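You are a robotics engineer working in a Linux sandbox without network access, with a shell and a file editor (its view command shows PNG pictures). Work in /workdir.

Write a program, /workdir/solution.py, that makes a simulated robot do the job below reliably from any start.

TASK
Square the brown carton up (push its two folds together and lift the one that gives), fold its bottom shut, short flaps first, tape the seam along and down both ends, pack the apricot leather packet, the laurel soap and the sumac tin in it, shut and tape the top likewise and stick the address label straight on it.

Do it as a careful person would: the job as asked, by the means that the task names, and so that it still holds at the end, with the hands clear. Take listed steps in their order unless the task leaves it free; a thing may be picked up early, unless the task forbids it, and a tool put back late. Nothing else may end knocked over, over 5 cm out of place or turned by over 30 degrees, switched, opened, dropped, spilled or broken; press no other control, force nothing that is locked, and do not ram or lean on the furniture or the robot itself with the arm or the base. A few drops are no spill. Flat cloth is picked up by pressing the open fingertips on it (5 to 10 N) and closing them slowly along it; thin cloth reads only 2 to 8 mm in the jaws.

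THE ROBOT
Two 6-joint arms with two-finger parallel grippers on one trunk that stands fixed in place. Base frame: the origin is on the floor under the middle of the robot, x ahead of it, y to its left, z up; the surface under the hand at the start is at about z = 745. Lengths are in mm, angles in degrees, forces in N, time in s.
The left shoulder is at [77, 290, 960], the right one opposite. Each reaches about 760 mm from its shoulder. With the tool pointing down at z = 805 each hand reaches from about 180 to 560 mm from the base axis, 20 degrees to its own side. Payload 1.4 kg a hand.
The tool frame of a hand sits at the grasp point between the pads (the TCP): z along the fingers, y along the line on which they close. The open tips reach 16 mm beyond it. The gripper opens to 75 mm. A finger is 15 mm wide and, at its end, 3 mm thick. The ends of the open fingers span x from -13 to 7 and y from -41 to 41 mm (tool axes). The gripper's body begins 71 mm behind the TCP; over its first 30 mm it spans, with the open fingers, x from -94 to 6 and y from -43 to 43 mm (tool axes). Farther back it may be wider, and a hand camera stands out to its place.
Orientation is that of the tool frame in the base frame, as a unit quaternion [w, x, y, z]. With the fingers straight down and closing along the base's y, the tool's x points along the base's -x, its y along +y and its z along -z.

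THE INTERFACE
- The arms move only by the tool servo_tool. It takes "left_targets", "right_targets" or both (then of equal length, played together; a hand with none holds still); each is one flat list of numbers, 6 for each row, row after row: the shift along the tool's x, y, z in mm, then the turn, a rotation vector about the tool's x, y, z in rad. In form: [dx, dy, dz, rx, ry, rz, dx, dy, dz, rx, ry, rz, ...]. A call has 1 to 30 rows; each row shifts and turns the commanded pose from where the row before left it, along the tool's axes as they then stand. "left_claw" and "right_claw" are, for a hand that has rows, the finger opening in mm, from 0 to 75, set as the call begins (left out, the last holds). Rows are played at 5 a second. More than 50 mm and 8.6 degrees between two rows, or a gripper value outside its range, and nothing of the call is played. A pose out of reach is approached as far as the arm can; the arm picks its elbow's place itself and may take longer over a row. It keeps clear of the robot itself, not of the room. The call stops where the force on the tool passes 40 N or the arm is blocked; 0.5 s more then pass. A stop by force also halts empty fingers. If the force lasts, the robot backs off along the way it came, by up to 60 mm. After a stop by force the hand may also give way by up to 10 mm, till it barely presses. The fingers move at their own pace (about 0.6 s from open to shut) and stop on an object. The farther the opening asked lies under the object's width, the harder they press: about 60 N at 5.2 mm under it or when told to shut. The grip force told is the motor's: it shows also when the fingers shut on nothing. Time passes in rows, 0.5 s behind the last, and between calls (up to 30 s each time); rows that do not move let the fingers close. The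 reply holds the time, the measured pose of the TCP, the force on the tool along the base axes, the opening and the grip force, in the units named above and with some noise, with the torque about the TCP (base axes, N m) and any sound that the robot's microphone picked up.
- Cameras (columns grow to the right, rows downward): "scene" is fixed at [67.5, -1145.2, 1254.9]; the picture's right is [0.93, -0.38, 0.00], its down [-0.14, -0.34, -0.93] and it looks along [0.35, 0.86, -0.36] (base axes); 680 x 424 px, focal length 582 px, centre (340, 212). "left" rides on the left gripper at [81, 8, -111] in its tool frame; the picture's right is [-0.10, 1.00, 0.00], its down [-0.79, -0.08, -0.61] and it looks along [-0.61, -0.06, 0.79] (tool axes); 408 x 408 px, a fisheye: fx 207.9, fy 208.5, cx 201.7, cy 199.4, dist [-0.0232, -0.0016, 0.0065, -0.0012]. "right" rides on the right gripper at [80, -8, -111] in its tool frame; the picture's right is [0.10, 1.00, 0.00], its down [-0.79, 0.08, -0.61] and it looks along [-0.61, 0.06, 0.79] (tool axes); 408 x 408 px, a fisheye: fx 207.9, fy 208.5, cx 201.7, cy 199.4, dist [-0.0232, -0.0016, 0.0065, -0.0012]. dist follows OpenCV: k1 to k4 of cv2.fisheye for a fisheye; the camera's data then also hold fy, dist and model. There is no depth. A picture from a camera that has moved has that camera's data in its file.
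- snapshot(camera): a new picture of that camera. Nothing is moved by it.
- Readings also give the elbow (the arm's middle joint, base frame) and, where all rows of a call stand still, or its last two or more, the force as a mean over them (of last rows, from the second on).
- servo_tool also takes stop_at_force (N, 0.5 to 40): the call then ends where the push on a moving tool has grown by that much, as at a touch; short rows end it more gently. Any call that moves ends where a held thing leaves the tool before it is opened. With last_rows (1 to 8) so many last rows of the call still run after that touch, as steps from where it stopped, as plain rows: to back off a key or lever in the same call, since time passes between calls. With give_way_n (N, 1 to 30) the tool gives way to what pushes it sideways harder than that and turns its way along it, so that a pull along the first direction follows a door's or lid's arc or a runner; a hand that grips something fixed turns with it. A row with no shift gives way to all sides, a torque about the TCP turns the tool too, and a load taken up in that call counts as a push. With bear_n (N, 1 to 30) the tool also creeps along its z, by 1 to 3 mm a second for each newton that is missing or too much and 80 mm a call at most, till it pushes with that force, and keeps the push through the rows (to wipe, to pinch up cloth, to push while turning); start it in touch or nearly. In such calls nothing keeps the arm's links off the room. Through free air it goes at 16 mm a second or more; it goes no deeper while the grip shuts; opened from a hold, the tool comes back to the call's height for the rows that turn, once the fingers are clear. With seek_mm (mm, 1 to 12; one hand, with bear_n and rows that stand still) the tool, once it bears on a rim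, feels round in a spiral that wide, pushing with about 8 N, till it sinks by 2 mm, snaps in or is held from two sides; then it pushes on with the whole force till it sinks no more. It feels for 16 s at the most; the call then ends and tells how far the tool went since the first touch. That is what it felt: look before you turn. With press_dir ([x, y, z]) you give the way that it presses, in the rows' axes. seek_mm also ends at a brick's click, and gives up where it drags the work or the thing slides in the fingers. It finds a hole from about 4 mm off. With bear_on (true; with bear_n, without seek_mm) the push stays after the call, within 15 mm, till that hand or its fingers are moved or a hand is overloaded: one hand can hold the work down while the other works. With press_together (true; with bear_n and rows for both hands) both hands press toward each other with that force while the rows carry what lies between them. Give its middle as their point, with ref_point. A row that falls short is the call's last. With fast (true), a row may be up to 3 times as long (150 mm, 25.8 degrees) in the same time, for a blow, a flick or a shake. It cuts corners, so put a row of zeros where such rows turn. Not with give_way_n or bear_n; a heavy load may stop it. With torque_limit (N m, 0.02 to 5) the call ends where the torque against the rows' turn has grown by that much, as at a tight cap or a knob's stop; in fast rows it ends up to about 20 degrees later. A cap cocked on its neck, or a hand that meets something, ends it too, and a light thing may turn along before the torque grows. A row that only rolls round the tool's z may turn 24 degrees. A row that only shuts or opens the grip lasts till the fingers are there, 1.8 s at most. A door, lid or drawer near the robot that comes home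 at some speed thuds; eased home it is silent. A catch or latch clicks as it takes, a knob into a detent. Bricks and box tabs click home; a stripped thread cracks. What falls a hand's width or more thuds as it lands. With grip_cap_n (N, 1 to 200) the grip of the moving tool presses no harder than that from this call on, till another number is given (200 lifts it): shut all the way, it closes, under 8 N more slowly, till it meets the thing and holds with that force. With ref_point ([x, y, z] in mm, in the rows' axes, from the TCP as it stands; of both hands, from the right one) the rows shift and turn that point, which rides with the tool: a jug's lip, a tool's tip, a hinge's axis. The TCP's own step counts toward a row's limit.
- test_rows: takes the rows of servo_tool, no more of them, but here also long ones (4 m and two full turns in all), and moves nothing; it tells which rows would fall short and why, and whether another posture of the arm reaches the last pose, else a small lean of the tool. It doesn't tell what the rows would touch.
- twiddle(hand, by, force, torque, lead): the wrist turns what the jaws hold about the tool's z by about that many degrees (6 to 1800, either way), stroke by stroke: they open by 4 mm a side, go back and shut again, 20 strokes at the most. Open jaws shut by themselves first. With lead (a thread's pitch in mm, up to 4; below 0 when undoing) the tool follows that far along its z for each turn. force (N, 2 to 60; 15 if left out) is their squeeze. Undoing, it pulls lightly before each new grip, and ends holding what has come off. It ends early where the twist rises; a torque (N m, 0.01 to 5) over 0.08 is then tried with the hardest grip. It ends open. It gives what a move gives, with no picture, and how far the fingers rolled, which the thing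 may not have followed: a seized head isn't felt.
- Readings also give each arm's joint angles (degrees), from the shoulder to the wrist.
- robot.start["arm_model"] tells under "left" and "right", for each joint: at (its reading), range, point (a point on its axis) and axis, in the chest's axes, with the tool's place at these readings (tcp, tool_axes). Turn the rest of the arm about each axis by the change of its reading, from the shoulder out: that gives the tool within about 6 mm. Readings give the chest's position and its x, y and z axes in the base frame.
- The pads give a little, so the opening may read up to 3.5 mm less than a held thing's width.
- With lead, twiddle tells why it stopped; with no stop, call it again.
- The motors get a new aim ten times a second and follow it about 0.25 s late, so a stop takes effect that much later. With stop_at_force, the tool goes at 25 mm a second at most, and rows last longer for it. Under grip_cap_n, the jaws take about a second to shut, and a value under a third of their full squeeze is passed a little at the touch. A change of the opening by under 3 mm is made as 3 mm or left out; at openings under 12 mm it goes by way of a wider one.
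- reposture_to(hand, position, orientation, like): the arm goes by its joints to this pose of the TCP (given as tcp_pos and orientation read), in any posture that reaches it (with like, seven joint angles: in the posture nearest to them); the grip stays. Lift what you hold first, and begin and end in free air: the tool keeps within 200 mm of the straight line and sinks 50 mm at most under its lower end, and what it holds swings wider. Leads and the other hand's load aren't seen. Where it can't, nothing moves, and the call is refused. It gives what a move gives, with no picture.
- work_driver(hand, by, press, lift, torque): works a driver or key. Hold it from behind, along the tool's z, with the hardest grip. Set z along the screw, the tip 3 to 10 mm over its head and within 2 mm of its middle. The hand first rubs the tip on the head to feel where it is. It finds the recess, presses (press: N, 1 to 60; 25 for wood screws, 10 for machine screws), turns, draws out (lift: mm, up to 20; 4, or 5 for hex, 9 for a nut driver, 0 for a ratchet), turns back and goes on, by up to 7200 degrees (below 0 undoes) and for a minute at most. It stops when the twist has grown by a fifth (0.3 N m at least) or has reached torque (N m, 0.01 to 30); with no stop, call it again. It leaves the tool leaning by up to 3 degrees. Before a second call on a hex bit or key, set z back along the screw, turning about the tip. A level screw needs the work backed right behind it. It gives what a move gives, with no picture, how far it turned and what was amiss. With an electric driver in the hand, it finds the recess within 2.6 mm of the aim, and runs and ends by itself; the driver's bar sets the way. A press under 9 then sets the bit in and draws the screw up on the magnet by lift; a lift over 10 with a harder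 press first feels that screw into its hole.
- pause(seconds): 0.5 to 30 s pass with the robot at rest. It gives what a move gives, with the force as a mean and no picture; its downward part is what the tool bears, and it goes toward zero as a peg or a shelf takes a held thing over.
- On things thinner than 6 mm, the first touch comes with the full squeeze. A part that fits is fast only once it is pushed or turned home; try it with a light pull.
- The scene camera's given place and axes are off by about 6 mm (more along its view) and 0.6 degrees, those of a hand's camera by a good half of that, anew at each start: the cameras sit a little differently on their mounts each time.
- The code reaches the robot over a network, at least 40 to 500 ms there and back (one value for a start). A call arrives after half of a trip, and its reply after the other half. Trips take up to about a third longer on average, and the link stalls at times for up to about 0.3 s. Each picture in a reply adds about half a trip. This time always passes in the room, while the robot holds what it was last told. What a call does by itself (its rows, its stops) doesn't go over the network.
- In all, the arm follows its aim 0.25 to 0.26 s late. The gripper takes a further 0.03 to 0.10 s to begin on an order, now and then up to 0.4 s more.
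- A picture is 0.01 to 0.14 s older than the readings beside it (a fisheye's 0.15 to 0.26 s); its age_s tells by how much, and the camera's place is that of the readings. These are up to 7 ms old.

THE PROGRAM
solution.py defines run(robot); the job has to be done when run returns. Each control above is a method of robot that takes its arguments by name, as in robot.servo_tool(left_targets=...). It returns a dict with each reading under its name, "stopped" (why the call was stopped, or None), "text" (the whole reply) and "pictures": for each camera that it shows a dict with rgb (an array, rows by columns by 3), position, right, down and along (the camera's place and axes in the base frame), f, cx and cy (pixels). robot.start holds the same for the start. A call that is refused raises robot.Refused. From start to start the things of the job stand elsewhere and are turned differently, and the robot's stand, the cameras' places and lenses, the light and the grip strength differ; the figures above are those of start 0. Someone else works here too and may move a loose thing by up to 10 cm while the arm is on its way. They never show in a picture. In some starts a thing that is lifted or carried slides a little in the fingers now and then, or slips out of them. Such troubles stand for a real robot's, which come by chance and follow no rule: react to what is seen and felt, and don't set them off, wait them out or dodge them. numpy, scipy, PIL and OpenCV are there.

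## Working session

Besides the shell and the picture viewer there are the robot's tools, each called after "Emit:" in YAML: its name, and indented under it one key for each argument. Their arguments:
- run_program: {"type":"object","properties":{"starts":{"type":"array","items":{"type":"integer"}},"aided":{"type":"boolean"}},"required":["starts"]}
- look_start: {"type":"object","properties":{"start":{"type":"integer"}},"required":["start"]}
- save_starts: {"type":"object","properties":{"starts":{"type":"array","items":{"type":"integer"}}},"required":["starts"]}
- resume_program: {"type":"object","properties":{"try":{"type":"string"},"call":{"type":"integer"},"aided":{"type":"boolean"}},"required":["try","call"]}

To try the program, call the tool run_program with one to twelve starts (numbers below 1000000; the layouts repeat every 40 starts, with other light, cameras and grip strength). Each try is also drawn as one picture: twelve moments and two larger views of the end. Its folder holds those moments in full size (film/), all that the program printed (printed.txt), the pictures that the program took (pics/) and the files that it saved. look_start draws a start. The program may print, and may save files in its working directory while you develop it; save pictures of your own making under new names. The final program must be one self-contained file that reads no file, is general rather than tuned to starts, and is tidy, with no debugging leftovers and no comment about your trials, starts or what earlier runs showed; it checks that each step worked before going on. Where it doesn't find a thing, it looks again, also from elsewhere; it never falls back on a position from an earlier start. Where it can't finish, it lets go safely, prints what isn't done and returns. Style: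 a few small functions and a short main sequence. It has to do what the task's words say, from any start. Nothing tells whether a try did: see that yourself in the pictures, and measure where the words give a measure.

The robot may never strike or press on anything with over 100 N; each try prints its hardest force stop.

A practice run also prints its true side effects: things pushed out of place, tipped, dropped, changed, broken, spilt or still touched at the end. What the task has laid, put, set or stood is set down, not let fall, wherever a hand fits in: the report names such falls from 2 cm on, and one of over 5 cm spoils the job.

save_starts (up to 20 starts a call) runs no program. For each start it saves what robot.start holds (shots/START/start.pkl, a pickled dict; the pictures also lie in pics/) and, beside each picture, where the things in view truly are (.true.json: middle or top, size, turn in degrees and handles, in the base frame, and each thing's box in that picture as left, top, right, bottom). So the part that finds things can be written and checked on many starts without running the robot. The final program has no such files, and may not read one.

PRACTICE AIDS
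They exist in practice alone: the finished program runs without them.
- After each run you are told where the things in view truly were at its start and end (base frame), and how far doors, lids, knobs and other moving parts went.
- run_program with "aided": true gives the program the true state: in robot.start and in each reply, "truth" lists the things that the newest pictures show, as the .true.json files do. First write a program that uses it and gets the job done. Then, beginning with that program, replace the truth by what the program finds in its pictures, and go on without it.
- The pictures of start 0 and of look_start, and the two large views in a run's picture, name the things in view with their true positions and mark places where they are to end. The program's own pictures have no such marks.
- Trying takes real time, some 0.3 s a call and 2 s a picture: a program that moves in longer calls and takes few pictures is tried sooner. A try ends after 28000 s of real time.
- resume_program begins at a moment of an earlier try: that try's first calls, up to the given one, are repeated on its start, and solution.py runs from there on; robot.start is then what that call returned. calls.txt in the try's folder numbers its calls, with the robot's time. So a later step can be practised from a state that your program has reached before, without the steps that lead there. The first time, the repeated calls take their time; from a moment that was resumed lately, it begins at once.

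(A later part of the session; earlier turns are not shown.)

```bash
cd /workdir && cat src/c_vision.py src/d_survey.py src/e_carton.py
```

```text
# ---------------------------------------------------------------- finding things

def shades(view):
    """Redness, yellowness and brightness of each pixel, against the table's."""
    logs = np.log(cv2.GaussianBlur(view.rgb, (0, 0), 0.6).astype(np.float32) + 8)
    return (logs @ [[1, 0, 1 / 3], [-1, 1, 1 / 3], [0, -1, 1 / 3]] - view.arm.tint).astype(np.float32)


def plan_view(views, z, xs, ys):
    """The shades of the level z as seen from above: at each place the median of the five steepest views."""
    grid = np.dstack([*np.meshgrid(xs, ys, indexing="ij"), np.full((len(xs), len(ys)), z)])
    layers, slants = [], []
    for view in views:
        uv, ray = view.pixels(grid).astype(np.float32), view.T[:3, 3] - grid
        seen = cv2.remap(view.clear(), uv, None, cv2.INTER_NEAREST) > 0
        layers.append(np.where(seen[..., None], cv2.remap(shades(view), uv, None, cv2.INTER_LINEAR), np.inf))
        slants.append(np.where(seen, np.hypot(ray[..., 0], ray[..., 1]) / ray[..., 2], np.inf))
    layers = np.sort(np.take_along_axis(np.array(layers), np.argsort(slants, axis=0)[:5, ..., None], 0), axis=0)
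    middle = np.isfinite(layers).sum(0, keepdims=True) // 2
    return np.nan_to_num(np.take_along_axis(layers, middle, 0)[0], posinf=-1)


def colours(plan):
    """How well each place of a plan view fits each colour, from 0 to 1."""
    red, yellow, light = np.moveaxis(plan, -1, 0)

    def every(*excess):
        return np.clip(0.5 + 5 * np.min(excess, axis=0), 0, 1)

    return {"red": every(red - 0.35, 0.1 - yellow), "green": every(-0.18 - red, yellow + 0.1),
            "orange": every(red - 0.05, yellow - 0.2), "white": every(light - 0.4, -0.15 - yellow),
            "black": every(-0.1 - red, -0.2 - yellow, 0.05 - light, light + 0.99),
            "wood": every(red + 0.12, yellow + 0.18),
            "card": every(light / 2 - 1.5 * red + 0.04, 0.55 - light, red + 0.2, 0.2 - np.abs(yellow))}


def spot(views, z, patches, yaws, near=(480, 0), reach=(330, 680)):
    """Where a pattern of patches (colour, weight, x, y, length, width) fits the level z best, and how well."""
    xs, ys = (np.arange(c - r, c + r, 4.0) for c, r in zip(near, reach))
    maps = colours(plan_view(views, z, xs, ys))
    size = int(max(np.hypot(abs(x) + a / 2, abs(y) + (b or a) / 2) for _, _, x, y, a, b in patches) / 4) + 1
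    cells = 4.0 * (np.indices((2 * size + 1,) * 2).transpose(1, 2, 0) - size)
    best = (-1, None)
    for yaw in yaws:
        score = 0
        for colour, weight, x, y, a, b in patches:
            off = np.abs(cells @ rz(yaw)[:2, :2] - [x, y])
            inside = (off <= [a / 2, b / 2]).all(-1) if b else np.linalg.norm(off, axis=-1) <= a / 2
            score += weight * cv2.filter2D(maps[colour], -1, inside / inside.sum(), borderType=cv2.BORDER_CONSTANT)
        i, j = np.unravel_index(score.argmax(), score.shape)
        if score[i, j] > best[0]:
            best = score[i, j], pose([xs[i], ys[j], TABLE], rz(yaw))
    return best


def outline(parts):
    """Points along the edges of blocks and of discs (which have two sizes only), and the edges' directions."""
    points, ways = [], []
    for T, half in parts:
        if len(half) == 2:
            turns = np.linspace(0, 2 * np.pi, int(half[0] * 0.6) + 8, endpoint=False)
            way = np.column_stack([-np.sin(turns), np.cos(turns), 0 * turns])
            local = np.column_stack([half[0] * np.cos(turns), half[0] * np.sin(turns), half[1] + 0 * turns])
        else:
            rows = [(np.roll([s, b, c], k) * half, np.eye(3)[k]) for k in range(3)
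                    for s in np.linspace(-1, 1, int(half[k] / 7) + 2)[1:-1]
                    for b in ((-1, 1) if half[k - 2] > 2 else (1,)) for c in ((-1, 1) if half[k - 1] > 2 else (1,))]
            local, way = map(np.array, zip(*rows))
        points.append(at(T, local))
        ways.append(way @ T[:3, :3].T)
    return np.vstack(points), np.vstack(ways)


def visible(view, points, parts):
    """Which points the view shows, with the parts in the way."""
    uv = np.clip(view.pixels(points).round().astype(int), 0, np.array(view.rgb.shape[1::-1]) - 1)
    seen = cv2.erode(view.clear(), np.ones((7, 7), np.uint8), borderValue=0)[uv[:, 1], uv[:, 0]] > 0
    for T, half in parts:
        half = np.maximum(np.r_[[0.75 * half[0]] * 2, half[1]] if len(half) == 2 else half - 0.7, 0.01)
        eye, ends = at(inv(T), view.T[:3, 3]), at(inv(T), points)
        hits = np.sort((np.array([-half, half])[:, None] - eye) / (ends - eye + 1e-9), axis=0)
        seen &= ~((hits[0].max(1) < hits[1].min(1)) & (hits[0].max(1) < 0.995))
    return seen


def edge_profiles(view, parts, points, ways, spread):
    """For each seen point: the edge strength across its edge, and how the model's numbers move it along that."""
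    seen = visible(view, points[0], parts)
    uv = view.pixels(points[:, seen])
    along = view.pixels(points[0, seen] + ways[seen]) - uv[0]
    along /= np.linalg.norm(along, axis=1, keepdims=True) + 1e-9
    across = along[:, ::-1] * [1, -1]
    moves = ((uv[1:] - uv[0]) * across).sum(-1).T * 10
    step = np.maximum(np.linalg.norm(moves * spread, axis=1) / 7, 0.4)[:, None]
    if not seen.any():
        return np.zeros((0, 41)), moves
    line = uv[0, :, None] + (step * np.arange(-21, 22))[..., None] * across[:, None]
    logs = np.log(view.rgb.astype(np.float32) + 25)
    cut = sum(cv2.remap(logs, (line + k * along[:, None]).astype(np.float32), None, cv2.INTER_LINEAR)
              for k in (-2, -1, 0, 1, 2)) / 5
    change = cut[:, 2:] - cut[:, :-2]
    strength = np.linalg.norm(change - 0.5 * change.mean(-1, keepdims=True), axis=-1)
    return strength / (strength.max(1, keepdims=True) + 0.025), moves / step


def fit(views, model, spread):
    """The numbers, from zero within about their spread, that lay the model on the pictures' edges, and how well."""
    rng, spread = np.random.default_rng(0), np.array(spread, float)
    x = np.zeros(len(spread))
    for scale in (1, 0.5, 0.22, 0.1, 0.04):
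        parts = model(x)
        points = np.array([outline(model(x + d))[0] for d in np.vstack([0 * x, 0.1 * np.eye(len(x))])])
        ways = outline(parts)[1]
        profiles, moves = map(np.vstack, zip(*[edge_profiles(v, parts, points, ways, scale * spread) for v in views]))
        if len(profiles) < 8:
            return x, 0.0
        pick = rng.permutation(len(profiles))[:900]
        profiles, moves, rows = profiles[pick], moves[pick], np.arange(len(pick))
        mean, cover = 0 * x, np.diag((1.3 * scale * spread) ** 2)
        for _ in range(10):
            tries = rng.multivariate_normal(mean, cover, 500)
            where = np.clip(20 + tries @ moves.T, 0, 39.99)
            cell, part = where.astype(int), where % 1
            score = (profiles[rows, cell] * (1 - part) + profiles[rows, cell + 1] * part).mean(1)
            best = np.argsort(0.004 * (((x + tries) / spread) ** 2).sum(1) - score)[:40]
            mean, cover = tries[best].mean(0), 0.8 * np.cov(tries[best].T) + 0.2 * cover
        x = x + mean
    return x, score[best].mean()


def moved(T, x):
    """T shifted by x[0], x[1] and x[3] along the base's axes and turned by x[2] about the vertical."""
    return pose(T[:3, 3] + [x[0], x[1], x[3]], rz(x[2]) @ T[:3, :3])


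def locate(views, T, parts, spread=(8, 8, 5, 3)):
    """Refines the pose of a rigid thing that stands level."""
    x, quality = fit(views, lambda x: [(moved(T, x) @ P, half) for P, half in parts], spread)
    return moved(T, x), quality


def lying(x, y, top, *size):
    """A block or a disc (diameter, height) with its top at this height."""
    return block(pose([x, y, top - size[-1] / 2]), *size)


# Each thing has its origin on the table: the level and pattern to spot it by, the turns to try, and its parts.
THINGS = {
    "carton": (8, [("card", 2.6, 75, 0, 370, 262), ("card", -1.6, 75, 0, 430, 322)], range(-135, -44, 4),
               [lying(75, 0, 11, 370, 262, 0), *[lying(40, v, 11, 0, 70, 0) for v in (-95, 95)]]),
    "soap": (37, [("green", 1.5, 0, 0, 58, 46), ("green", -0.5, 0, 0, 80, 70)], range(0, 180, 10),
             [lying(0, 0, 37, 58, 46, 32)]),
    "tin": (31, [("red", 1.5, 0, 0, 54, 0), ("red", -1.2, 0, 0, 90, 0), ("white", 0.7, 0, 0, 20, 0),
                 ("white", -0.7, 0, 0, 90, 0)], [0], [lying(0, 0, 31, 54, 26)]),
    "packet": (25, [("orange", 1.8, 0, 0, 110, 50), ("orange", -1.5, 0, 0, 140, 80), ("white", 0.6, 0, 0, 44, 22),
                    ("white", -0.6, 0, 0, 140, 80)], range(0, 180, 6), [lying(0, 0, 25, 110, 50, 20)]),
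    "label": (80, [("white", 1, 0, 0, 62, 100), ("white", -0.6, 0, 0, 110, 150), ("black", 0.7, 0, 37, 120, 110)],
              range(0, 360, 6), [lying(0, 0, 80, 62, 100, 0), lying(0, 37, 79.5, 120, 110, 75)]),
    "gun": (50, [("red", 0.7, 0, 0, 70, 0), ("orange", 0.6, 0, 0, 104, 0), ("red", 0.5, -122, -27.5, 125, 24)],
            range(0, 360, 5), [lying(0, 0, 59, 72, 2), lying(0, 0, 59, 104, 50), lying(103, -59, 60, 23, 50),
                               lying(-123, -27.5, 49, 125, 22, 34)]),
    "stand": (15, [("white", 1, 25, 0, 50, 340), ("white", -1, -25, 0, 50, 340)], range(-36, 37, 6), []),
}


def find(views, name, **where):
    """Where a thing is, and how sure the colours and the edges are of it."""
    z, patches, yaws, parts = THINGS[name]
    score, T = spot(views, TABLE + z, patches, yaws, **where)
    T, quality = locate(views, T, parts)
    return T, score, quality


def learn_tint(arm, views):
    plan = plan_view([v for v in views if v.arm is arm], TABLE, np.arange(260, 620, 10), np.arange(-300, 400, 10))
    arm.tint = arm.tint + np.median(plan.reshape(-1, 3), axis=0)


# ---------------------------------------------------------------- looking

ITEMS = ("packet", "soap", "tin")
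SURVEY = [[0, 9, 99, 72, 90, 0], [2, 33, 68, 78, 90, 80], [10, 23, 91, 58, 125, 32], [5, 0, 112, 26, 135, 80],
          [20, -3, 117, 14, 105, 11], [-8, 12, 104, 44, 90, -20], [38, 22, 88, 58, 97, 38], [36, 14, 96, 52, 80, -55],
          [25, 8, 98, 42, 50, -80], [10, 22, 84, 73, 90, -95], [14, 3, 119, 46, 52, -12], [30, 30, 72, 66, 112, -20]]


def note(bot, name, T):
    """Remembers where a thing lies on the table and keeps the arms off it."""
    bot.known[name] = T = pose([*T[:2, 3], TABLE], T[:3, :3])
    parts = [block(P, *(2 * half[[0, 0, 1]] if len(half) == 2 else 2 * half)) for P, half in THINGS[name][3]]
    if name == "gun":
        parts.append(block(pose([65, -25, 34], rz(-40)), 100, 40, 52))
    bot.room[name] = [(T @ P, half) for P, half in parts]
    return T


def peek(bot, side, target, distance=270, rolls=(0, 40, -40, 80, -80)):
    """Takes a picture of a place from as steeply above as the hand can get."""
    def ways():
        for far, tilt, roll in itertools.product((1, 1.25, 1.5), (0, 15, 30, 45), rolls):
            R = hand(bot.arm[side].bearing(target), tilt, roll)
            yield [pose(target - R @ (far * distance * unit([-0.26, 0, 0.96]) + [81, 0, -111]), R)]

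    bot.go(side, bot.choose(side, ways(), enough=30, least=15)[0], hold=2)
    return bot.look(side)


def look_round(bot, target, sides=SIDES, distance=330):
    """Takes two pictures of a place with each hand."""
    views = []
    for side in sides:
        if other(side) in sides and bot.apart(side, bot.arm[side].q)[0] < 120:
            bot.go(other(side), REST)
        views += [peek(bot, side, target, distance, rolls) for rolls in ((70, 50), (-70, -50))]
    return views


def see(bot, side, name, distance=260):
    """Finds a thing where it was last seen, or else from farther off and round about that place."""
    last = bot.known[name][:3, 3]
    for far, by in ((1, (0, 0, 0)), (1.3, (-70, 0, 0)), (1.3, (0, 150, 0)), (1.3, (0, -150, 0))):
        try:
            views = [peek(bot, side, last + by, far * distance, rolls) for rolls in ((40, 20, 0), (-40, -20, 0))]
        except Trouble:
            continue
        T, score, quality = find(views, name, near=last[:2], reach=(260 * far, 260 * far))
        print(name, T[:3, 3], heading(T[:3, 0]).round(), round(score, 2), round(quality, 2))
        if score > 0.75 and quality > 0.45:
            return note(bot, name, T)
    raise Trouble(f"the {name} is not to be seen")


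def survey(bot):
    """Looks over the table from many postures, calibrates the arms on these views and finds the things."""
    views = []
    for k in range(len(SURVEY)):
        bot.swing(left=SURVEY[k - 4], right=SURVEY[k], hold=2)
        views += [bot.look(side) for side in SIDES]
    if calibrate(list(bot.arm.values()), views) < 300:
        raise Trouble("the cameras' pictures do not agree")
    for arm in bot.arm.values():
        learn_tint(arm, views)
    found = {name: find(views, name)[0] for name in ("carton", "gun", "label", *ITEMS)}
    level = np.median([T[2, 3] for T in found.values()])
    for arm in bot.arm.values():
        arm.lift(TABLE - level)
    for view in views:
        view.place()
    for name, T in found.items():
        note(bot, name, T)
    survey_room(bot, views)


def survey_room(bot, views):
    """Notes the trays, the stand with the instructions and the wall beside the table."""
    bot.room["trays"] = [block(bot.known["gun"] @ pose([-21, 37, 6]), 340, 250, 12),
                         block(bot.known["label"] @ pose([0, -42, 6]), 180, 300, 12)]
    stand = spot(views, TABLE + 15, *THINGS["stand"][1:3], near=(690, 0), reach=(170, 450))[1]
    bot.room["stand"] = [block(stand @ pose([0, 0, 0], ry(12)) @ pose([70, 0, 150]), 160, 440, 330)]
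    ys = np.arange(300, 900, 4.0)
    wood = colours(plan_view(views, TABLE, np.arange(280, 700, 8.0), ys))["wood"].mean(0)
    bot.room["wall"] = [block(pose([400, ys[np.cumsum(wood - 0.3).argmax()] + 145, 1000]), 1600, 200, 1200)]


# ---------------------------------------------------------------- the carton's shape

# The carton's frame lies in its middle: x along the long walls, z toward the end that is worked on.
WALLS = ("far", "near", "left", "right")
BOARD = 3.6
FINGERS = np.array([(x, k * y, z) for z in np.linspace(16, -58, 16) for k in (-1, 1)
                    for thick in [np.interp(z, [-58, -30, -10, 16], [22, 15, 5, 3])]
                    for x, y in ((5, 0), (z - 22, 0), (5, thick), (z - 22, min(thick, 6)), (max(z - 22, -25), thick))])


def wall(B, name, corner=90.0):
    """A frame in the middle of a wall's inner face, with y outward; corner is the angle between the walls."""
    half = B @ pose(R=rz(180 * (name in ("near", "right"))))
    if name in ("left", "right"):
        return half @ pose(rz(corner) @ [75, 0, 0])
    return half @ pose([110, 0, 0], rz(corner - 180))


def flap(B, name, angle, corner=90.0, end=1):
    """A frame on a flap's outer face at its hinge, with y outward and z along the flap; 90 degrees is shut."""
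    hinge = 55.5 if name in ("left", "right") else 52
    return wall(B, name, corner) @ pose(R=ry(90 - 90 * end)) @ pose([0, 0, hinge], rx(angle)) @ pose([0, BOARD, 0])


def panels(B, upper, lower, corner=90.0):
    """The four walls and the eight flaps, at these angles, as blocks."""
    sizes = (150, 150, 220, 220)
    parts = [block(wall(B, name, corner) @ pose([0, BOARD / 2, 0]), size + 4, BOARD, 111 if size > 200 else 104)
             for name, size in zip(WALLS, sizes)]
    return parts + [block(flap(B, name, angle, corner, end) @ pose([0, -BOARD / 2, 37.5]), size - 6, BOARD, 75)
                    for end, angles in ((1, upper), (-1, lower)) for name, size, angle in zip(WALLS, sizes, angles)]


def tube(C, corner):
    """The frame of a carton that lies on its front wall, whose frame is C."""
    return C @ pose([0, 0, BOARD], rx(90)) @ pose(rz(corner) @ [75, 0, 0])


def touching(F, R, radius, along=0.0, finger=0, opening=0.0):
    """The pose in which one finger (or both, when shut) rests on the flap F with its tip this far from the hinge."""
    points = (FINGERS[finger * FINGERS[:, 1] >= 0] - [-1, 0, 16]) @ (F[:3, :3].T @ R).T
    return tip(at(F, [along, -points[points[:, 2] + radius < 77, 1].min(), radius]), R, y=finger * opening / 2)
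```

```bash
cd /workdir && cat src/f_square.py src/g_fold.py
```

```text
# ---------------------------------------------------------------- squaring the carton up

def facing(C, bearing, tilt, roll=0):
    """A hand's orientation, with its bearing counted from the way the lying carton's top points."""
    return C[:3, :3] @ hand(90 + bearing, tilt, roll)


def at_edge(C, v, z, opening=28, tilt=48):
    """The right hand with its lower fingertip at the near edge of the flat carton C."""
    R = facing(C, np.clip(-70 - heading(C[:3, 0]), 0, 15), tilt, -90)
    return tip(at(C, [115, v, z]), R, y=-np.sign(R[2, 1]) * (opening / 2 + 1.5))


def at_flap(C, radius, corner, bent=-44):
    """The right hand on the upper long flap, when that is bent up and the walls have opened to the corner angle."""
    p = [-35, -55.5, 9] + rx(bent) @ [0, -radius, 0] + ry(-corner) @ [150, 0, 0]
    return tip(at(C, p), C[:3, :3] @ rx(-44) @ rz(25) @ hand(90, 90, -90))


def on_flat(C, z):
    """The left hand on the middle of the flat carton."""
    return tip(at(C, [60, 5, z]), facing(C, -25, 25))


def at_left_fold(C, u, z, lean, v=0):
    return tip(at(C, [u, v, z]), C[:3, :3] @ ry(-lean) @ hand(90, 10))


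def on_left_wall(C, corner, height):
    u, _, z = [-110, 0, BOARD] + ry(-corner) @ [15, 0, BOARD + height]
    return at_left_fold(C, u, z, 14, -40)


def at_right_fold(C, corner, lean, slide=0.0):
    R = C[:3, :3] @ ry(-lean) @ hand(90, np.interp(lean, [12, 40], [15, 32]))
    edge = [110 + slide + BOARD * np.sin(np.radians(corner)), 5, BOARD + 2] + ry(-corner) @ [150, 0, 0]
    return pose(at(C, edge) - R @ [-1, 4.5, -2], R)


def see_flat(bot):
    C = bot.known["carton"]
    views = [peek(bot, side, at(C, [u, -20, 0]), 300) for side, u in zip(SIDES, (-30, 190))]
    C, score, quality = find(views, "carton", near=C[:2, 3], reach=(330, 400))
    print("flat", C[:2, 3], heading(C[:3, 0]).round(), round(score, 2), round(quality, 2))
    if score < 0.8 or quality < 0.35:
        raise Trouble("the flat carton is not to be seen")
    return note(bot, "carton", C)


def handiness(bot, C):
    """The least room that the flat carton and the hands that open it would have at C."""
    poses = {"left": [on_flat(C, 50), at_left_fold(C, -126, 12, 5), on_left_wall(C, 2, 0)],
             "right": [at_edge(C, -148, 0), at_flap(C, 40, 48), at_right_fold(C, 13, 10, 14),
                       at_right_fold(C, 148, 40, 135)]}
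    rim = at(C, outline(THINGS["carton"][3][:1])[0])
    return min(bot.spaces(rim, ("table", "carton")).min() + 8,
               *[bot.ease(side, [T], ("table", "carton", other(side))) for side in SIDES for T in poses[side]])


def roomy_place(bot, C):
    """The place near C where the flat carton can best be opened."""
    def worth(T):
        return min(handiness(bot, T), 20) - np.dot(gap(C, T), (0.02, 0.05))

    rng, best = np.random.default_rng(0), pose([465, C[1, 3], TABLE], rz(-82))
    most = worth(best)
    for scale in np.geomspace(40, 4, 300):
        T = moved(best, rng.normal(0, scale * np.array([0.6, 1, 0.25, 0])))
        most, best = max((most, best), (worth(T), T), key=lambda pair: pair[0])
    print("roomy", best[:2, 3], heading(best[:3, 0]).round(), round(handiness(bot, best)), "now", round(handiness(bot, C)))
    return best


def slide_flat(bot, C, to):
    """Presses on the flat carton with both hands and slides it."""
    def hands(T, z):
        return {side: tip(at(T, [u, 0, z]), hand(bot.arm[side].bearing(at(C, [u, 0, 0])) / 2, 15), x=4)
                for side, u in zip(SIDES, (-30, 190))}

    bot.meet(**hands(C, 50), claws=(50, 50))
    bot.move(**hands(C, 11), speed=60)
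    bot.move(**hands(C, 11), left_push=-4 * UP, right_push=-4 * UP, hold=1)
    ways = {side: hands(to, 0)[side][:3, 3] - T[:3, 3] for side, T in hands(C, 0).items()}
    drag = {side + "_push": 1.6 * way / max(np.linalg.norm(way), 15) - 4 * UP for side, way in ways.items()}
    bot.move(**hands(blend(C, to, 0.15), 11), **drag, speed=30)
    beyond = shifted(to, 7 * unit(sum(ways.values())))
    bot.move(**hands(beyond, 11), speed=40, hold=2)
    bot.move(**hands(beyond, 11), left_push=0 * UP, right_push=0 * UP, hold=1)
    bot.move(**hands(beyond, 60), left_claw=0, right_claw=0)
    note(bot, "carton", to)


def lay_out(bot):
    """Slides the flat carton to where both hands can work on it."""
    bot.swing(left=REST, right=REST, left_claw=0, right_claw=0)
    C = see_flat(bot)
    to = roomy_place(bot, C)
    for _ in range(4):
        if handiness(bot, C) > min(handiness(bot, to) - 5, 10):
            return
        slide_flat(bot, C, to)
        C = see_flat(bot)


def hook_flap(bot):
    """Hooks a finger under the upper long flap where it overhangs, pinches it and bends it up; tells if it caught it."""
    def bent(angle, opening=4):
        _, v, height = rx(-angle) @ [0, -68, 0]
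        return at_edge(C, v - 55.5, z + 6 + height, opening, min(48, 90 - angle))

    C, right = bot.known["carton"], bot.arm["right"]
    bot.meet(on_flat(C, 50), at_edge(C, -143, 45), (50, 28))
    bot.move(left=on_flat(C, 22), right=at_edge(C, -143, 12))
    bot.move(left=on_flat(C, 9), right=at_edge(C, -143, -2), speed=30)
    bot.move(left=on_flat(C, 9), right=at_edge(C, -143, -2), left_push=-20 * UP, right_push=-2 * UP, hold=2)
    z = right.true()[2, 3] - at_edge(C, -143, 0)[2, 3]
    bot.move(right=[at_edge(C, -142, z + 2), at_edge(C, -126, z + 2)], right_push=0 * UP, speed=20)
    bot.move(right=at_edge(C, -123, z + 7), right_push=6 * C[:3, 1], speed=10)
    bot.move(right=at_edge(C, -123, z + 12, 4), right_claw=0, right_push=4 * C[:3, 1] + 2 * UP, speed=15, hold=3)
    print("z", z, "width", right.width)
    for angle in (15, 30, 45, 60):
        if 2 < right.width < 8.5:
            bot.move(right=bent(angle), right_push=5 * C[:3, :3] @ rx(-angle) @ UP, speed=15)
    caught = 2 < right.width < 8.5
    snap(bot, "bent")
    bot.move(right=bent(32 if caught else 3), right_push=0 * UP, speed=40)
    bot.grip("right", 20)
    bot.move(left=on_flat(C, 50), right=back(right.goal, 35), left_push=0 * UP, speed=60)
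    return caught


def lift_wall(bot):
    """Lifts the upper wall by its bent flap while the left hand rides on the left wall, so that the folds give."""
    C, start, bent = (bot.known[key] for key in ("carton", "corner", "bent"))
    bot.meet(on_left_wall(C, start, 35), at_flap(C, 98, start, bent), (0, 36))
    bot.move(left=on_left_wall(C, start, 0), right=at_flap(C, 58, start, bent), speed=40)
    bot.move(left=on_left_wall(C, start, -2), right=at_flap(C, 40, start), left_push=-8 * UP, speed=30)
    if bot.grip("right", 0, 5) > 1.5:
        for corner in (15, 30, 46):
            normal = C[:3, :3] @ ry(-corner) @ UP
            bot.move(left=on_left_wall(C, corner, -2), right=at_flap(C, 40, corner), left_push=-8 * normal,
                     right_push=3.5 * normal, speed=30)
        snap(bot, "lifted")
    bot.move(left=on_left_wall(C, 18, 0), right=at_flap(C, 40, 18), left_push=0 * UP, right_push=0 * UP, speed=40)
    bot.grip("right", 30)
    bot.move(left=on_left_wall(C, 18, 50), right=back(bot.arm["right"].goal, 50), speed=60)
    see_tube(bot, C, 10)


def crack_open(bot):
    """Opens the carton a little, since folds that lie dead flat do not give to a push."""
    for _ in range(4):
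        if hook_flap(bot):
            break
        see_flat(bot)
    else:
        raise Trouble("the fingers do not get under the flap")
    bot.known.update(corner=2, bent=-29)
    for _ in range(3):
        lift_wall(bot)
        if bot.known["corner"] > 7:
            return
    raise Trouble("the carton stays flat")


def see_tube(bot, C, corner, spread=8):
    """Measures where the carton lies on its front wall, how far it is open and how far its flap is bent."""
    def model(x):
        return panels(tube(moved(C, x), corner + x[4]), (0, 0, -29 + x[5], 0), (0, 0, 0, 0), corner + x[4])

    bot.room["carton"] = model(np.zeros(6))
    views = [peek(bot, side, at(tube(C, corner), [u, 0, 90]), 300) for side, u in zip(SIDES, (-60, 60))]
    x, quality = fit(views, model, (spread, spread, spread / 2, 2, spread / 2, 8))
    bot.known.update(carton=moved(C, x * [1, 1, 1, 0, 0, 0]), corner=corner + x[4], bent=-29 + x[5])
    bot.room["carton"] = model(x)
    return quality


def push_folds(bot):
    """Pushes the two folds together and lifts the right one over, far enough for the walls to stay square."""
    C, start, arm = bot.known["carton"], bot.known["corner"], bot.arm["left"]
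    left, right = functools.partial(at_left_fold, C), functools.partial(at_right_fold, C)
    bot.meet(left(-126, 40, 5), shifted(right(start, 10, 14), 45 * UP), (0, 0))
    arm.carry(contact=(-1, 0, 16))
    bot.move(left=left(-124, -4, 5), right=right(start, 10, 12), left_push=-UP, speed=40, hold=2)
    floor = at(inv(C) @ arm.true(), arm.contact)[2]
    print("floor", floor)
    bot.move(left=left(-114, floor, 5), right=right(start, 10), left_push=0 * UP, speed=20)
    for corner, force, z, lean, over, slide in ((start + 2, 7, 0, 5, 10, 0), (22, 9, 0, 5, 12, 0), (40, 7, 1, 5, 18, 0),
                                                (62, 5.3, 9, 12, 28, 0), (76, 5, 12, 24, 33, 65), (92, 4.7, 12, 35, 38, 135)):
        if corner > start:
            push = force * C[:3, :3] @ unit(ry(-corner) @ [150, 0, 0] + [220, 0, 0])
            down = (z > 5) * force / np.tan(np.radians(corner))
            bot.move(left=left(slide - 113, floor + z, lean), right=right(corner, over, slide),
                     left_push=push * [1, 1, 0] - down * UP, right_push=-push, speed=40)
            snap(bot, corner)
    bot.move(left=left(slide - 113, floor + z, 35), right=right(96, 40, slide), left_push=0 * UP,
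             right_push=-3.5 * C[:3, 0] - 8 * UP, speed=10)
    bot.move(left=[left(slide - 150, 50, 35), left(slide - 270, 190, 25)])
    arm.carry()
    for corner, side, down in ((110, 1.8, 8), (130, 1, 7), (148, 0, 6)):
        bot.move(right=right(corner, 40, slide), right_push=-side * C[:3, 0] - down * UP, speed=40, hold=2)
    bot.robot.pause(seconds=4)
    snap(bot, "over")
    bot.move(right=[right(corner, 40, slide) for corner in (130, 110, 90)], right_push=0 * UP, speed=60)
    bot.move(right=shifted(right(90, 30, slide + 30), 30 * UP))
    if see_tube(bot, C @ pose([slide - 20, 0, 0]), 89, 16) < 0.33 or abs(bot.known["corner"] - 90) > 9:
        raise Trouble("the carton is not square")


# ---------------------------------------------------------------- standing the carton up and folding its flaps

def pinch(F, skew, depth, along=0.0, camera=-1):
    """The pose of a hand that holds the flap F from above; its camera is on this side, its tips lean the other way."""
    z = ry(camera * skew) @ -UP
    return F @ tip([along, -BOARD / 2, depth], axes(z, [camera, 0, 0]))


def note_box(bot, B, upper, lower=None, corner=None):
    known = bot.known
    known.update(box=B, upper=np.array(upper, float), lower=known["lower"] if lower is None else lower,
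                 corner=known["corner"] if corner is None else corner)
    bot.room["carton"] = panels(B, known["upper"], known["lower"], known["corner"])


def see_box(bot, sides=SIDES, spread=8, bend=6):
    """Measures where the carton stands, how square it is and how its upper flaps stand."""
    def model(x):
        return panels(moved(B, x), upper + x[5:], lower, corner + x[4])

    B, upper, lower, corner = (bot.known[key] for key in ("box", "upper", "lower", "corner"))
    views = look_round(bot, at(B, [0, 0, 50]), sides)
    x, quality = fit(views, model, (spread, spread, spread / 2, 2, 4, *[bend] * 4))
    note_box(bot, moved(B, x), upper + x[5:], corner=corner + x[4])
    return quality


def stand_up(bot):
    """Takes the carton by its bent flap and stands it on its top flaps, bottom up."""
    def holding(B, sag=0):
        return pinch(flap(B, "left", bent - sag, corner), 38, 38)

    corner, bent = bot.known["corner"], bot.known["bent"]
    start, end = tube(bot.known["carton"], corner), pose([402, -62, TABLE + 130.5], rz(13))
    bot.meet(back(holding(start), 70), REST, (50, None))
    bot.move(left=holding(start), speed=60)
    print("grip", bot.grip("left", 0, 6, grip_cap_n=30))
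    bot.arm["left"].carry(0.8, at(inv(holding(start)), start[:3, 3]))
    way, turns = [], [heading(B[:3, 0]) for B in (start, end)]
    for s in np.linspace(0, 1, 9):
        B = pose(blend(start, end, s)[:3, 3] + np.sin(np.pi * s) * np.array([-40, 60, 0]),
                 rz(turns[0] + s ** 1.5 * (turns[1] - turns[0])) @ rx(90 - 90 * s))
        B[2, 3] = TABLE + 30 + np.abs(B[2, :3]) @ [114, 79, 131]
        way.append(holding(B, 4 * s))
    bot.move(left=way, speed=100, spin=25, hold=3)
    bot.move(left=shifted(holding(end, 2), 3 * UP), speed=30)
    bot.arm["left"].carry()
    bot.move(left=shifted(holding(end), 2 * UP), hold=2)
    bot.grip("left", 40, grip_cap_n=200)
    bot.move(left=back(holding(end), 60))
    note_box(bot, end, (0, 0, bent, 0), (0, 0, 0, 0))
    see_box(bot)


def hold_flap(bot, name, skew, camera, along=0):
    """Pinches an upper flap with the left hand, to keep the carton in its place."""
    B, upper, corner = (bot.known[key] for key in ("box", "upper", "corner"))
    grip = pinch(flap(B, name, upper[WALLS.index(name)], corner), skew, 41, along, camera)
    bot.meet(back(grip, 60), REST, (34, None))
    bot.move(left=grip, speed=60)
    if bot.grip("left", 0, 5) < 1.5:
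        raise Trouble(f"the {name} flap is not between the fingers")


def let_go(bot, side, width=34, away=60):
    bot.move(**{side: bot.arm[side].goal, side + "_push": 0 * UP})
    bot.grip(side, width)
    bot.move(**{side: back(bot.arm[side].goal, away)})
    bot.arm[side].carry()


def error(arm):
    """How far the point where the hand pushes lies from where it is meant to be."""
    return at(arm.true(), arm.contact) - at(arm.goal, arm.contact)


def bend(bot, side, name, turns, play=0):
    """Pushes a flap inward while the other hand holds the carton, keeps it there till it has set, and lets it back.

    The turns are the hand's bearing, tilt and roll at the start, half way and at the end. A short flap is pushed with
    shut fingers and folded far enough to spring back to level; a long one is pushed with one finger's pad.
    """
    def touch(angle):
        R = B[:3, :3] @ hand(*(np.interp(angle, [0, to / 2, to], values) for values in zip(*turns)))
        slack = play * np.clip((100 - angle) / 20, -1, 1) * np.clip(angle / 15, 0, 1) * B[:3, 0]
        return shifted(touching(flap(B, name, angle, corner), R, 56, 9 * short, finger, opening), give + slack)

    def press(angle, aside=0):
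        """Tells by how many degrees the flap lags."""
        F, force = flap(B, name, angle, corner), np.interp(angle - upper[k], [0, 22, 90, 155], [0, 4.6, 4.6, 3.6])
        down = np.interp(angle, [-10, 15, 50], [0, 1.5 if short else 3, 0])
        push = F[:3, :3] @ [aside, -force * (1 if short else 1.5) - more, -down]
        if holder.width < 10:
            holder.contact = at(inv(holder.goal), at(touch(angle), pusher.contact))
        if not bot.move(**{side: touch(angle), side + "_push": push, other(side): holder.goal,
                           other(side) + "_push": -push * [0.8, 0.8, 0]}, speed=45):
            raise Trouble(f"the {name} flap does not fold")
        moved_by = error(holder) * [1, 1, 0] - give
        give[:] += 0.7 * moved_by
        lag = (error(pusher) - moved_by) @ F[:3, 1]
        print(f"{angle:.0f}:{lag:.0f}", end=" ")
        return lag

    B, corner, upper = (bot.known[key] for key in ("box", "corner", "upper"))
    pusher, holder, k, more, give = bot.arm[side], bot.arm[other(side)], WALLS.index(name), 0, np.zeros(3)
    short, to, opening, finger = (True, 166 - 8 * k, 0, 0) if k < 2 else (False, 90, 28, 1 if side == "left" else -1)
    pusher.carry(contact=(-1, finger * opening / 2, 14))
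    if pusher.width < 10 and gap(pusher.goal, touch(upper[k]))[0] < 40:
        bot.grip(side, opening)
    else:
        bot.go(side, back(touch(upper[k] - 10), 35), opening)
    bot.move(**{side: touch(upper[k] - 10)}, speed=60)
    for angle in [*np.linspace(upper[k] + 10, to, int((to - upper[k]) / 14)), to]:
        lag = press(angle)
        for aside in (2.5, -2.5, 4, -4):
            if 93 < angle < 125 and lag > 9:
                lag = press(angle, aside)
        more = np.clip(more + 0.08 * lag, -1.5, 2)
    bot.robot.pause(seconds=25)
    upper[k] = 0.6 * to
    note_box(bot, B, upper)
    way = [touch(angle) for angle in np.linspace(to, 0.6 * to - 12, 5)]
    bot.move(**{side: way[1], other(side): holder.goal}, left_push=0 * UP, right_push=0 * UP, speed=60)
    bot.move(**{side: way[2:] + [shifted(way[-1], 25 * UP)]}, speed=80)
    pusher.carry()
    snap(bot, "free")


def fold_short(bot):
    hold_flap(bot, "near", 44, 1, 18)
    bend(bot, "right", "far", [(4, 50, 0), (13, 19, 0), (0, 30, 0)])
    let_go(bot, "left")
    upright = bot.known["upper"][2] > -15
    hold_flap(bot, "left", 20 + 8 * upright, -1, 88 * upright)
    bend(bot, "right", "near", [(45, 14, -45) if upright else (0, 10, 0)] * 3, play=4)


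def fold_long(bot):
    bend(bot, "right", "right", [(45, 32, -42)] * 3)
    B = bot.known["box"]
    stop = tip(at(B, [0, -85, 43]), B[:3, :3] @ hand(90, 37))
    bot.arm["right"].carry(contact=(-8, 0, 8))
    bot.go("right", shifted(stop, -25 * B[:3, 1]), 70)
    bot.move(right=stop, speed=50)
    bend(bot, "left", "left", [(-45, 30, 42)] * 3)
    bot.move(right=shifted(stop, -25 * B[:3, 1]))
    bot.arm["right"].carry()
    print(see_box(bot), bot.known["upper"], bot.known["corner"])
```

```bash
cd /workdir && cat src/h_tape.py src/i_turn.py
```

```text
# ---------------------------------------------------------------- taping

ROLLER = np.array([103, -59, 34.0])
GUN_BALLS = [(0, 0, 34, 56), (103, -59, 22, 13), (103, -59, 46, 13), (70, -35, 12, 22), (70, -35, 45, 20),
             *[(x, -27.5, 32, 20) for x in (-90, -120, -150, -172)]]
HOLD = 22
GUN_GRIP = tip([-72, -27.5, 12], ry(-45) @ DOWN)


def hold_gun(bot, held):
    """Notes how the gun lies in the right hand."""
    bot.known["held"] = held
    bot.arm["right"].carry(4.0, at(held, [-10, -10, 30]), at(held, ROLLER), [(*at(held, b[:3]), b[3]) for b in GUN_BALLS])


def rolling(bot, x, z, angle):
    """The right hand's pose with the gun's roller at this place over the seam and its nose down by the angle."""
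    return bot.known["box"] @ pose([x, 0, z], ry(angle) @ rx(90)) @ pose(-ROLLER) @ inv(bot.known["held"])


def handle_rim(view):
    """The outline of the gun's red handle, whose end fills the middle of the right camera's picture."""
    red = cv2.morphologyEx(np.uint8(shades(view)[..., 0] > 0.4), cv2.MORPH_OPEN, np.ones((5, 5)))
    rims = [rim for rim in cv2.findContours(red, cv2.RETR_EXTERNAL, cv2.CHAIN_APPROX_NONE)[0] if len(rim) > 250]
    if not rims or view.opening < 15:
        raise Trouble("the tape gun is not in the hand")
    return max(rims, key=cv2.contourArea)


def check_gun(bot):
    """Measures how far the gun has turned and slid in the fingers since it was gripped; returns the picture too."""
    def slid(x):
        return pose(R=ry(x[0] - 1)) @ held @ pose([x[1] - 1, 0, 0])

    def misfit(x):
        return [cv2.pointPolygonTest(rim, uv, True) for uv in view.pixels(at(view.hand @ slid(x), points)).tolist()]

    view, (held, points), x = bot.look("right"), bot.known["gripped"], np.ones(2)
    rim = handle_rim(view)
    view.covered = [cv2.convexHull(rim)]
    for scale in (20, 2):
        x = least_squares(misfit, x, loss="cauchy", f_scale=scale, diff_step=0.05).x
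    print("slid", x - 1)
    hold_gun(bot, slid(x))
    return abs(x[0] - 1), view


def lift_gun(bot):
    G = see(bot, "right", "gun")
    bot.go("right", shifted(G @ GUN_GRIP, 60 * UP), 50)
    bot.settle("right", shifted(G @ GUN_GRIP, 35 * UP))
    bot.move(right=G @ GUN_GRIP, speed=50, hold=2)
    bot.grip("right", 0, 7)
    view = bot.look("right")
    eye, held = inv(G) @ view.T, inv(view.hand) @ G
    rays = view.bearings(handle_rim(view)[::6, 0]) @ eye[:3, :3].T
    bot.known["gripped"] = held, rays * (-182 - eye[0, 3]) / rays[:, :1] + eye[:3, 3]
    hold_gun(bot, held)
    del bot.room["gun"]
    bot.move(right=shifted(G @ GUN_GRIP, 90 * UP), speed=60)
    bot.go("right", shifted(rolling(bot, 60, 50, 50), -170 * bot.known["box"][:3, 1]), hold=2)


def take_gun(bot):
    """Takes the gun by its handle and stands it up; takes it anew if it turns in the fingers."""
    lift_gun(bot)
    for _ in range(3):
        if check_gun(bot)[0] < 2:
            return
        put_gun(bot)
        lift_gun(bot)


def put_gun(bot):
    """Lays the gun back where it lay."""
    G, arm = bot.known["gun"], bot.arm["right"]
    bot.go("right", shifted(G @ inv(bot.known["held"]), 70 * UP), hold=2)
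    check_gun(bot)
    down = G @ inv(bot.known["held"])
    bot.move(right=shifted(down, 15 * UP), speed=50, hold=2)
    snap(bot, "over")
    bot.move(right=shifted(down, 2 * UP), speed=20, hold=1)
    arm.carry()
    bot.move(right=down, hold=3)
    snap(bot, "down")
    bot.grip("right", 50)
    bot.move(right=shifted(down, 70 * UP), speed=80)
    note(bot, "gun", G)


def hold_down(bot, x, bearing, tilt, steps):
    """Presses on the top with the left hand's open fingertips, one on each long flap."""
    def on(z):
        return tip(at(B, [x, 0, z]), B[:3, :3] @ hand(bearing, tilt), x=4)

    B = bot.known["box"]
    bot.go("left", on(steps[0][0] + 25), 75)
    bot.arm["left"].carry(contact=(4, 0, 16))
    for z, force in steps:
        bot.move(left=on(z), left_push=-force * UP, speed=30, hold=1)
    note_box(bot, B, [90] * 4)


def lift_off(bot):
    left = bot.arm["left"]
    bot.move(left=left.goal, left_push=0 * UP, hold=1)
    bot.move(left=[shifted(left.goal, bot.known["box"][:3, :3] @ by) for by in ([-10, 10, 14], [-20, 140, 35])], speed=80)
    left.carry()


def roll(bot, x, z, angle, along=0, up=0, tries=1):
    """Leads the roller to a place over the seam with this push, and tells where it got to."""
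    B, left, right, off = bot.known["box"], bot.arm["left"], bot.arm["right"], np.zeros(3)
    brace = dict(left=left.goal, left_push=B[:3, :3] @ [-0.4 * along, 0, -HOLD]) if left.push.any() else {}
    for _ in range(tries):
        aim = shifted(rolling(bot, x, z, angle), B[:3, :3] @ [-off[0], bot.known["aside"], -off[2]])
        if not bot.move(right=aim, right_push=B[:3, :3] @ [along, 0, up], speed=30, spin=15, hold=2, **brace):
            raise Trouble("the tape gun is stuck")
        got = at(inv(B) @ right.true(), right.contact)
        bot.known["aside"] = np.clip(bot.known["aside"] - 0.7 * got[1], -25, 25)
        off = (got - [x, 0, z]) * [along == 0, 0, up == 0] * 0.8
        print(bot.robot.n, np.array([x, z, angle]), got, right.felt() @ B[:3, :3])
    return got


def lay_tape(bot, where, way):
    """Presses the roller along the way, and listens for the tape coming off its roll."""
    bot.heard = ""
    for x, z, angle, along, up in way:
        got = roll(bot, x, z, angle, along, up, 2 if up == 0 else 1)
        if np.abs(got - [x, 0, z]).max() > 22:
            raise Trouble(f"the roller has lost {where}")
    if "rip" not in bot.heard:
        print(f"no tape is laid on {where}")


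def see_seam(bot):
    """Measures the carton from the hand that holds the gun, so that the arm's errors drop out."""
    def model(x):
        return panels(moved(B, x), [90] * 4, bot.known["lower"], bot.known["corner"])

    B = bot.known["box"]
    x, quality = fit([check_gun(bot)[1]], model, (7, 7, 1.5, 5))
    if quality < 0.3:
        raise Trouble("the seam is not to be seen")
    note_box(bot, moved(B, x), [90] * 4)


def tape_far_end(bot):
    hold_down(bot, -78, -25, 31, ((100, 0), (86, 5), (74, 9), (63, 13), (60, HOLD)))
    bot.go("right", rolling(bot, 160, 10, 66), hold=3)
    see_seam(bot)
    roll(bot, 138, 4, 73, tries=2)
    end = roll(bot, 126, 4, 76, -2, tries=2)[0]
    lay_tape(bot, "the far end", [(end - 3, z, angle, -5.5, 0) for z, angle in ((4, 76), (26, 72), (46, 68))])
    snap(bot, "far")
    roll(bot, end, 52, 65, -1)
    roll(bot, end + 2, 76, 64)
    return end - 11.5


def tape_seam(bot, edge):
    for x in np.arange(edge - 12, edge - 40, -9):
        roll(bot, x, 80, 65, tries=2)
        top = roll(bot, x, 71, 65, up=-2)[2]
        if top > 62:
            break
    lay_tape(bot, "the top", [(x, top, 65, -1, -7), (x - 28, top, 66, -1.5, -9)])
    lift_off(bot)
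    check_gun(bot)
    lay_tape(bot, "the top", [(x, top, angle, -0.5, -7.5) for x, angle in ((40, 52), (-30, 48), (-101, 47))])
    return top - 11.5


def tape_near_end(bot, top):
    hold_down(bot, 35, -70, 45, ((63, 0), (60, HOLD)))
    roll(bot, -108, top + 12, 46, up=-2)
    for x in (-130, -140, -150):
        roll(bot, x, top + 10, 45)
        if roll(bot, x, top - 9, 44)[2] < top + 3:
            break
    end = roll(bot, -127, top - 9, 44, 1.5, tries=2)[0]
    lay_tape(bot, "the near end", [(end + 2, top - down, angle, 5.5, 0) for down, angle in ((9, 44), (28, 43), (46, 43))])
    return end


def cut_tape(bot, end, top):
    """Tips the blade onto the tape; if that does not part it, it parts as the gun is drawn away."""
    bot.heard = ""
    for out, angle in ((-2, 49), (0, 55), (4, 62), (8, 68)):
        if "snap" not in bot.heard:
            roll(bot, end - out, top - 44, angle, 4)
    snap(bot, "cut")
    roll(bot, end - 18, top - 40, 55)
    roll(bot, end - 18, top + 50, 50)
    roll(bot, end - 8, top + 95, 44)
    lift_off(bot)


def tape(bot):
    """Rolls one strip up the far wall, along the seam and down the near wall, and cuts it."""
    bot.known["aside"] = 0
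    top = tape_seam(bot, tape_far_end(bot))
    cut_tape(bot, tape_near_end(bot, top), top)


# ---------------------------------------------------------------- turning the carton over

PLACE = pose([437, -70, TABLE + 59.3], rz(14))


def tumbling(bot, to, angle, s, lift):
    """The carton's pose part of the way to a place, while it tips forward, this far above the table."""
    B, known = bot.known["box"], bot.known
    swing = wrap(heading(to[:3, 1]) - heading(B[:3, 1]))
    T = pose(B[:3, 3] + s * (to[:3, 3] - B[:3, 3]), rz(s * swing) @ B[:3, :3] @ ry(s * angle))
    lowest = outline(panels(T, known["upper"], known["lower"], known["corner"]))[0][:, 2].min()
    return shifted(T, (TABLE + lift - lowest) * UP)


def tipped(T, edge, angle):
    """The pose T tipped back by the angle about a crosswise edge."""
    return T @ pose(edge, ry(-angle)) @ pose(-np.array(edge))


def lay_on_end(bot):
    """Takes the carton between a pad of each hand, near an upper corner, and lets it turn onto its far end."""
    def hands(steps, out=0):
        ways = {side: [] for side in SIDES}
        for (T, angle), (side, sign, *rolls) in itertools.product(steps, (("left", 1, -30, -14), ("right", -1, -65, -15))):
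            R = rz(heading(T[:3, 1]) - 90) @ ry(np.interp(angle, [0, 60], rolls)) @ hand(-90 * sign, 57, 90 * sign)
            ways[side].append(tip(at(T, [-88, (78.6 + out) * sign, 22]), R, y=-37.5 * np.sign(R[2, 1])))
        return ways

    def squeeze(T, force, down=0):
        return dict(left_push=-force * T[:3, 1] - down * UP, right_push=force * T[:3, 1] - down * UP)

    B, end, edge = bot.known["box"], pose([525, -70, TABLE + 113.6], rz(-3) @ ry(90)), [113.6, 0, -130.5]
    start = {side: way[0] for side, way in hands([(B, 0)], 18).items()}
    for side, arm in bot.arm.items():
        arm.carry(contact=(-1, -37.5 * np.sign(start[side][2, 1]), 16))
    bot.meet(**start, claws=(75, 75))
    bot.move(**hands([(B, 0)]), speed=30)
    bot.move(**hands([(B, 0)]), **squeeze(B, 6), hold=3)
    tips = [at(arm.true(), arm.contact) for arm in bot.arm.values()]
    print("span", at(inv(B), tips))
    snap(bot, "grip")
    if abs((tips[0] - tips[1]) @ B[:3, 1] - 157) > 15:
        raise Trouble("the carton is not between the hands")
    way = [(tumbling(bot, tipped(end, edge, 30), 60, s, 10), 60 * s) for s in np.linspace(0, 1, 7)[1:]]
    bot.move(**hands(way[:3]), **squeeze(way[2][0], 6, -0.4), speed=50, spin=20)
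    snap(bot, "mid")
    bot.move(**hands(way[3:]), **squeeze(end, 6, -0.4), speed=50, spin=20, hold=2)
    snap(bot, "up")
    bot.move(**hands([(tipped(end, edge, angle), 90) for angle in (30, 22, 15)]), **squeeze(end, 5), speed=40)
    snap(bot, "15")
    bot.move(**hands([(tipped(end, edge, angle), 90) for angle in (7, 0)]), **squeeze(end, 5, 1), speed=40, hold=2)
    snap(bot, "end")
    bot.move(**hands([(end, 90)]), **squeeze(end, 0), hold=3)
    bot.move(**hands([(end, 90)], 18), speed=40)
    for arm in bot.arm.values():
        arm.carry()
    note_box(bot, end @ pose([0, 0, -18], ry(180)), [0] * 4, [90] * 4, 180 - bot.known["corner"])
    snap(bot, "free")


def set_upright(bot):
    """Takes the carton by a top flap and sets it on its bottom; for the last part it turns in a loose grip."""
    def holding(T, skew):
        return pinch(flap(T, "left", bot.known["upper"][2], bot.known["corner"]), skew, 41, 20)

    def tip_to(angle):
        return tipped(PLACE, [-113.6, 0, -59.3], angle)

    B = bot.known["box"]
    bot.meet(back(holding(B, -12), 48), REST, (40, None))
    bot.move(left=holding(B, -12), speed=50, hold=1)
    if bot.grip("left", 0, 6, grip_cap_n=30) < 1.5:
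        raise Trouble("the flap is not between the fingers")
    bot.arm["left"].carry(0.8, at(inv(holding(B, -12)), B[:3, 3]))
    snap(bot, "gripped")
    bot.move(left=[holding(tumbling(bot, tip_to(32), 58, s, 20), -12) for s in np.linspace(0, 1, 6)], speed=80, spin=25)
    snap(bot, "tipped")
    bot.move(left=holding(tip_to(32), -12), speed=30)
    bot.arm["left"].carry()
    bot.move(left=[holding(tip_to(angle), 20 - angle) for angle in (32, 24, 16)], left_push=-UP, speed=30, grip_cap_n=4)
    snap(bot, "pivot")
    bot.move(left=[holding(tip_to(angle), 20 - angle) for angle in (8, 0)], left_push=-2 * UP, speed=30, hold=2)
    snap(bot, "down")
    bot.move(left=holding(PLACE, 20), left_push=0 * UP, grip_cap_n=200, left_claw=34, hold=3)
    bot.move(left=back(holding(PLACE, 20), 60))
    note_box(bot, PLACE, bot.known["upper"])


def turn_over(bot):
    lay_on_end(bot)
    print(see_box(bot), bot.known["box"][:3, 3])
    set_upright(bot)
    print(see_box(bot), bot.known["box"][:3, 3], heading(bot.known["box"][:3, 0]))
```

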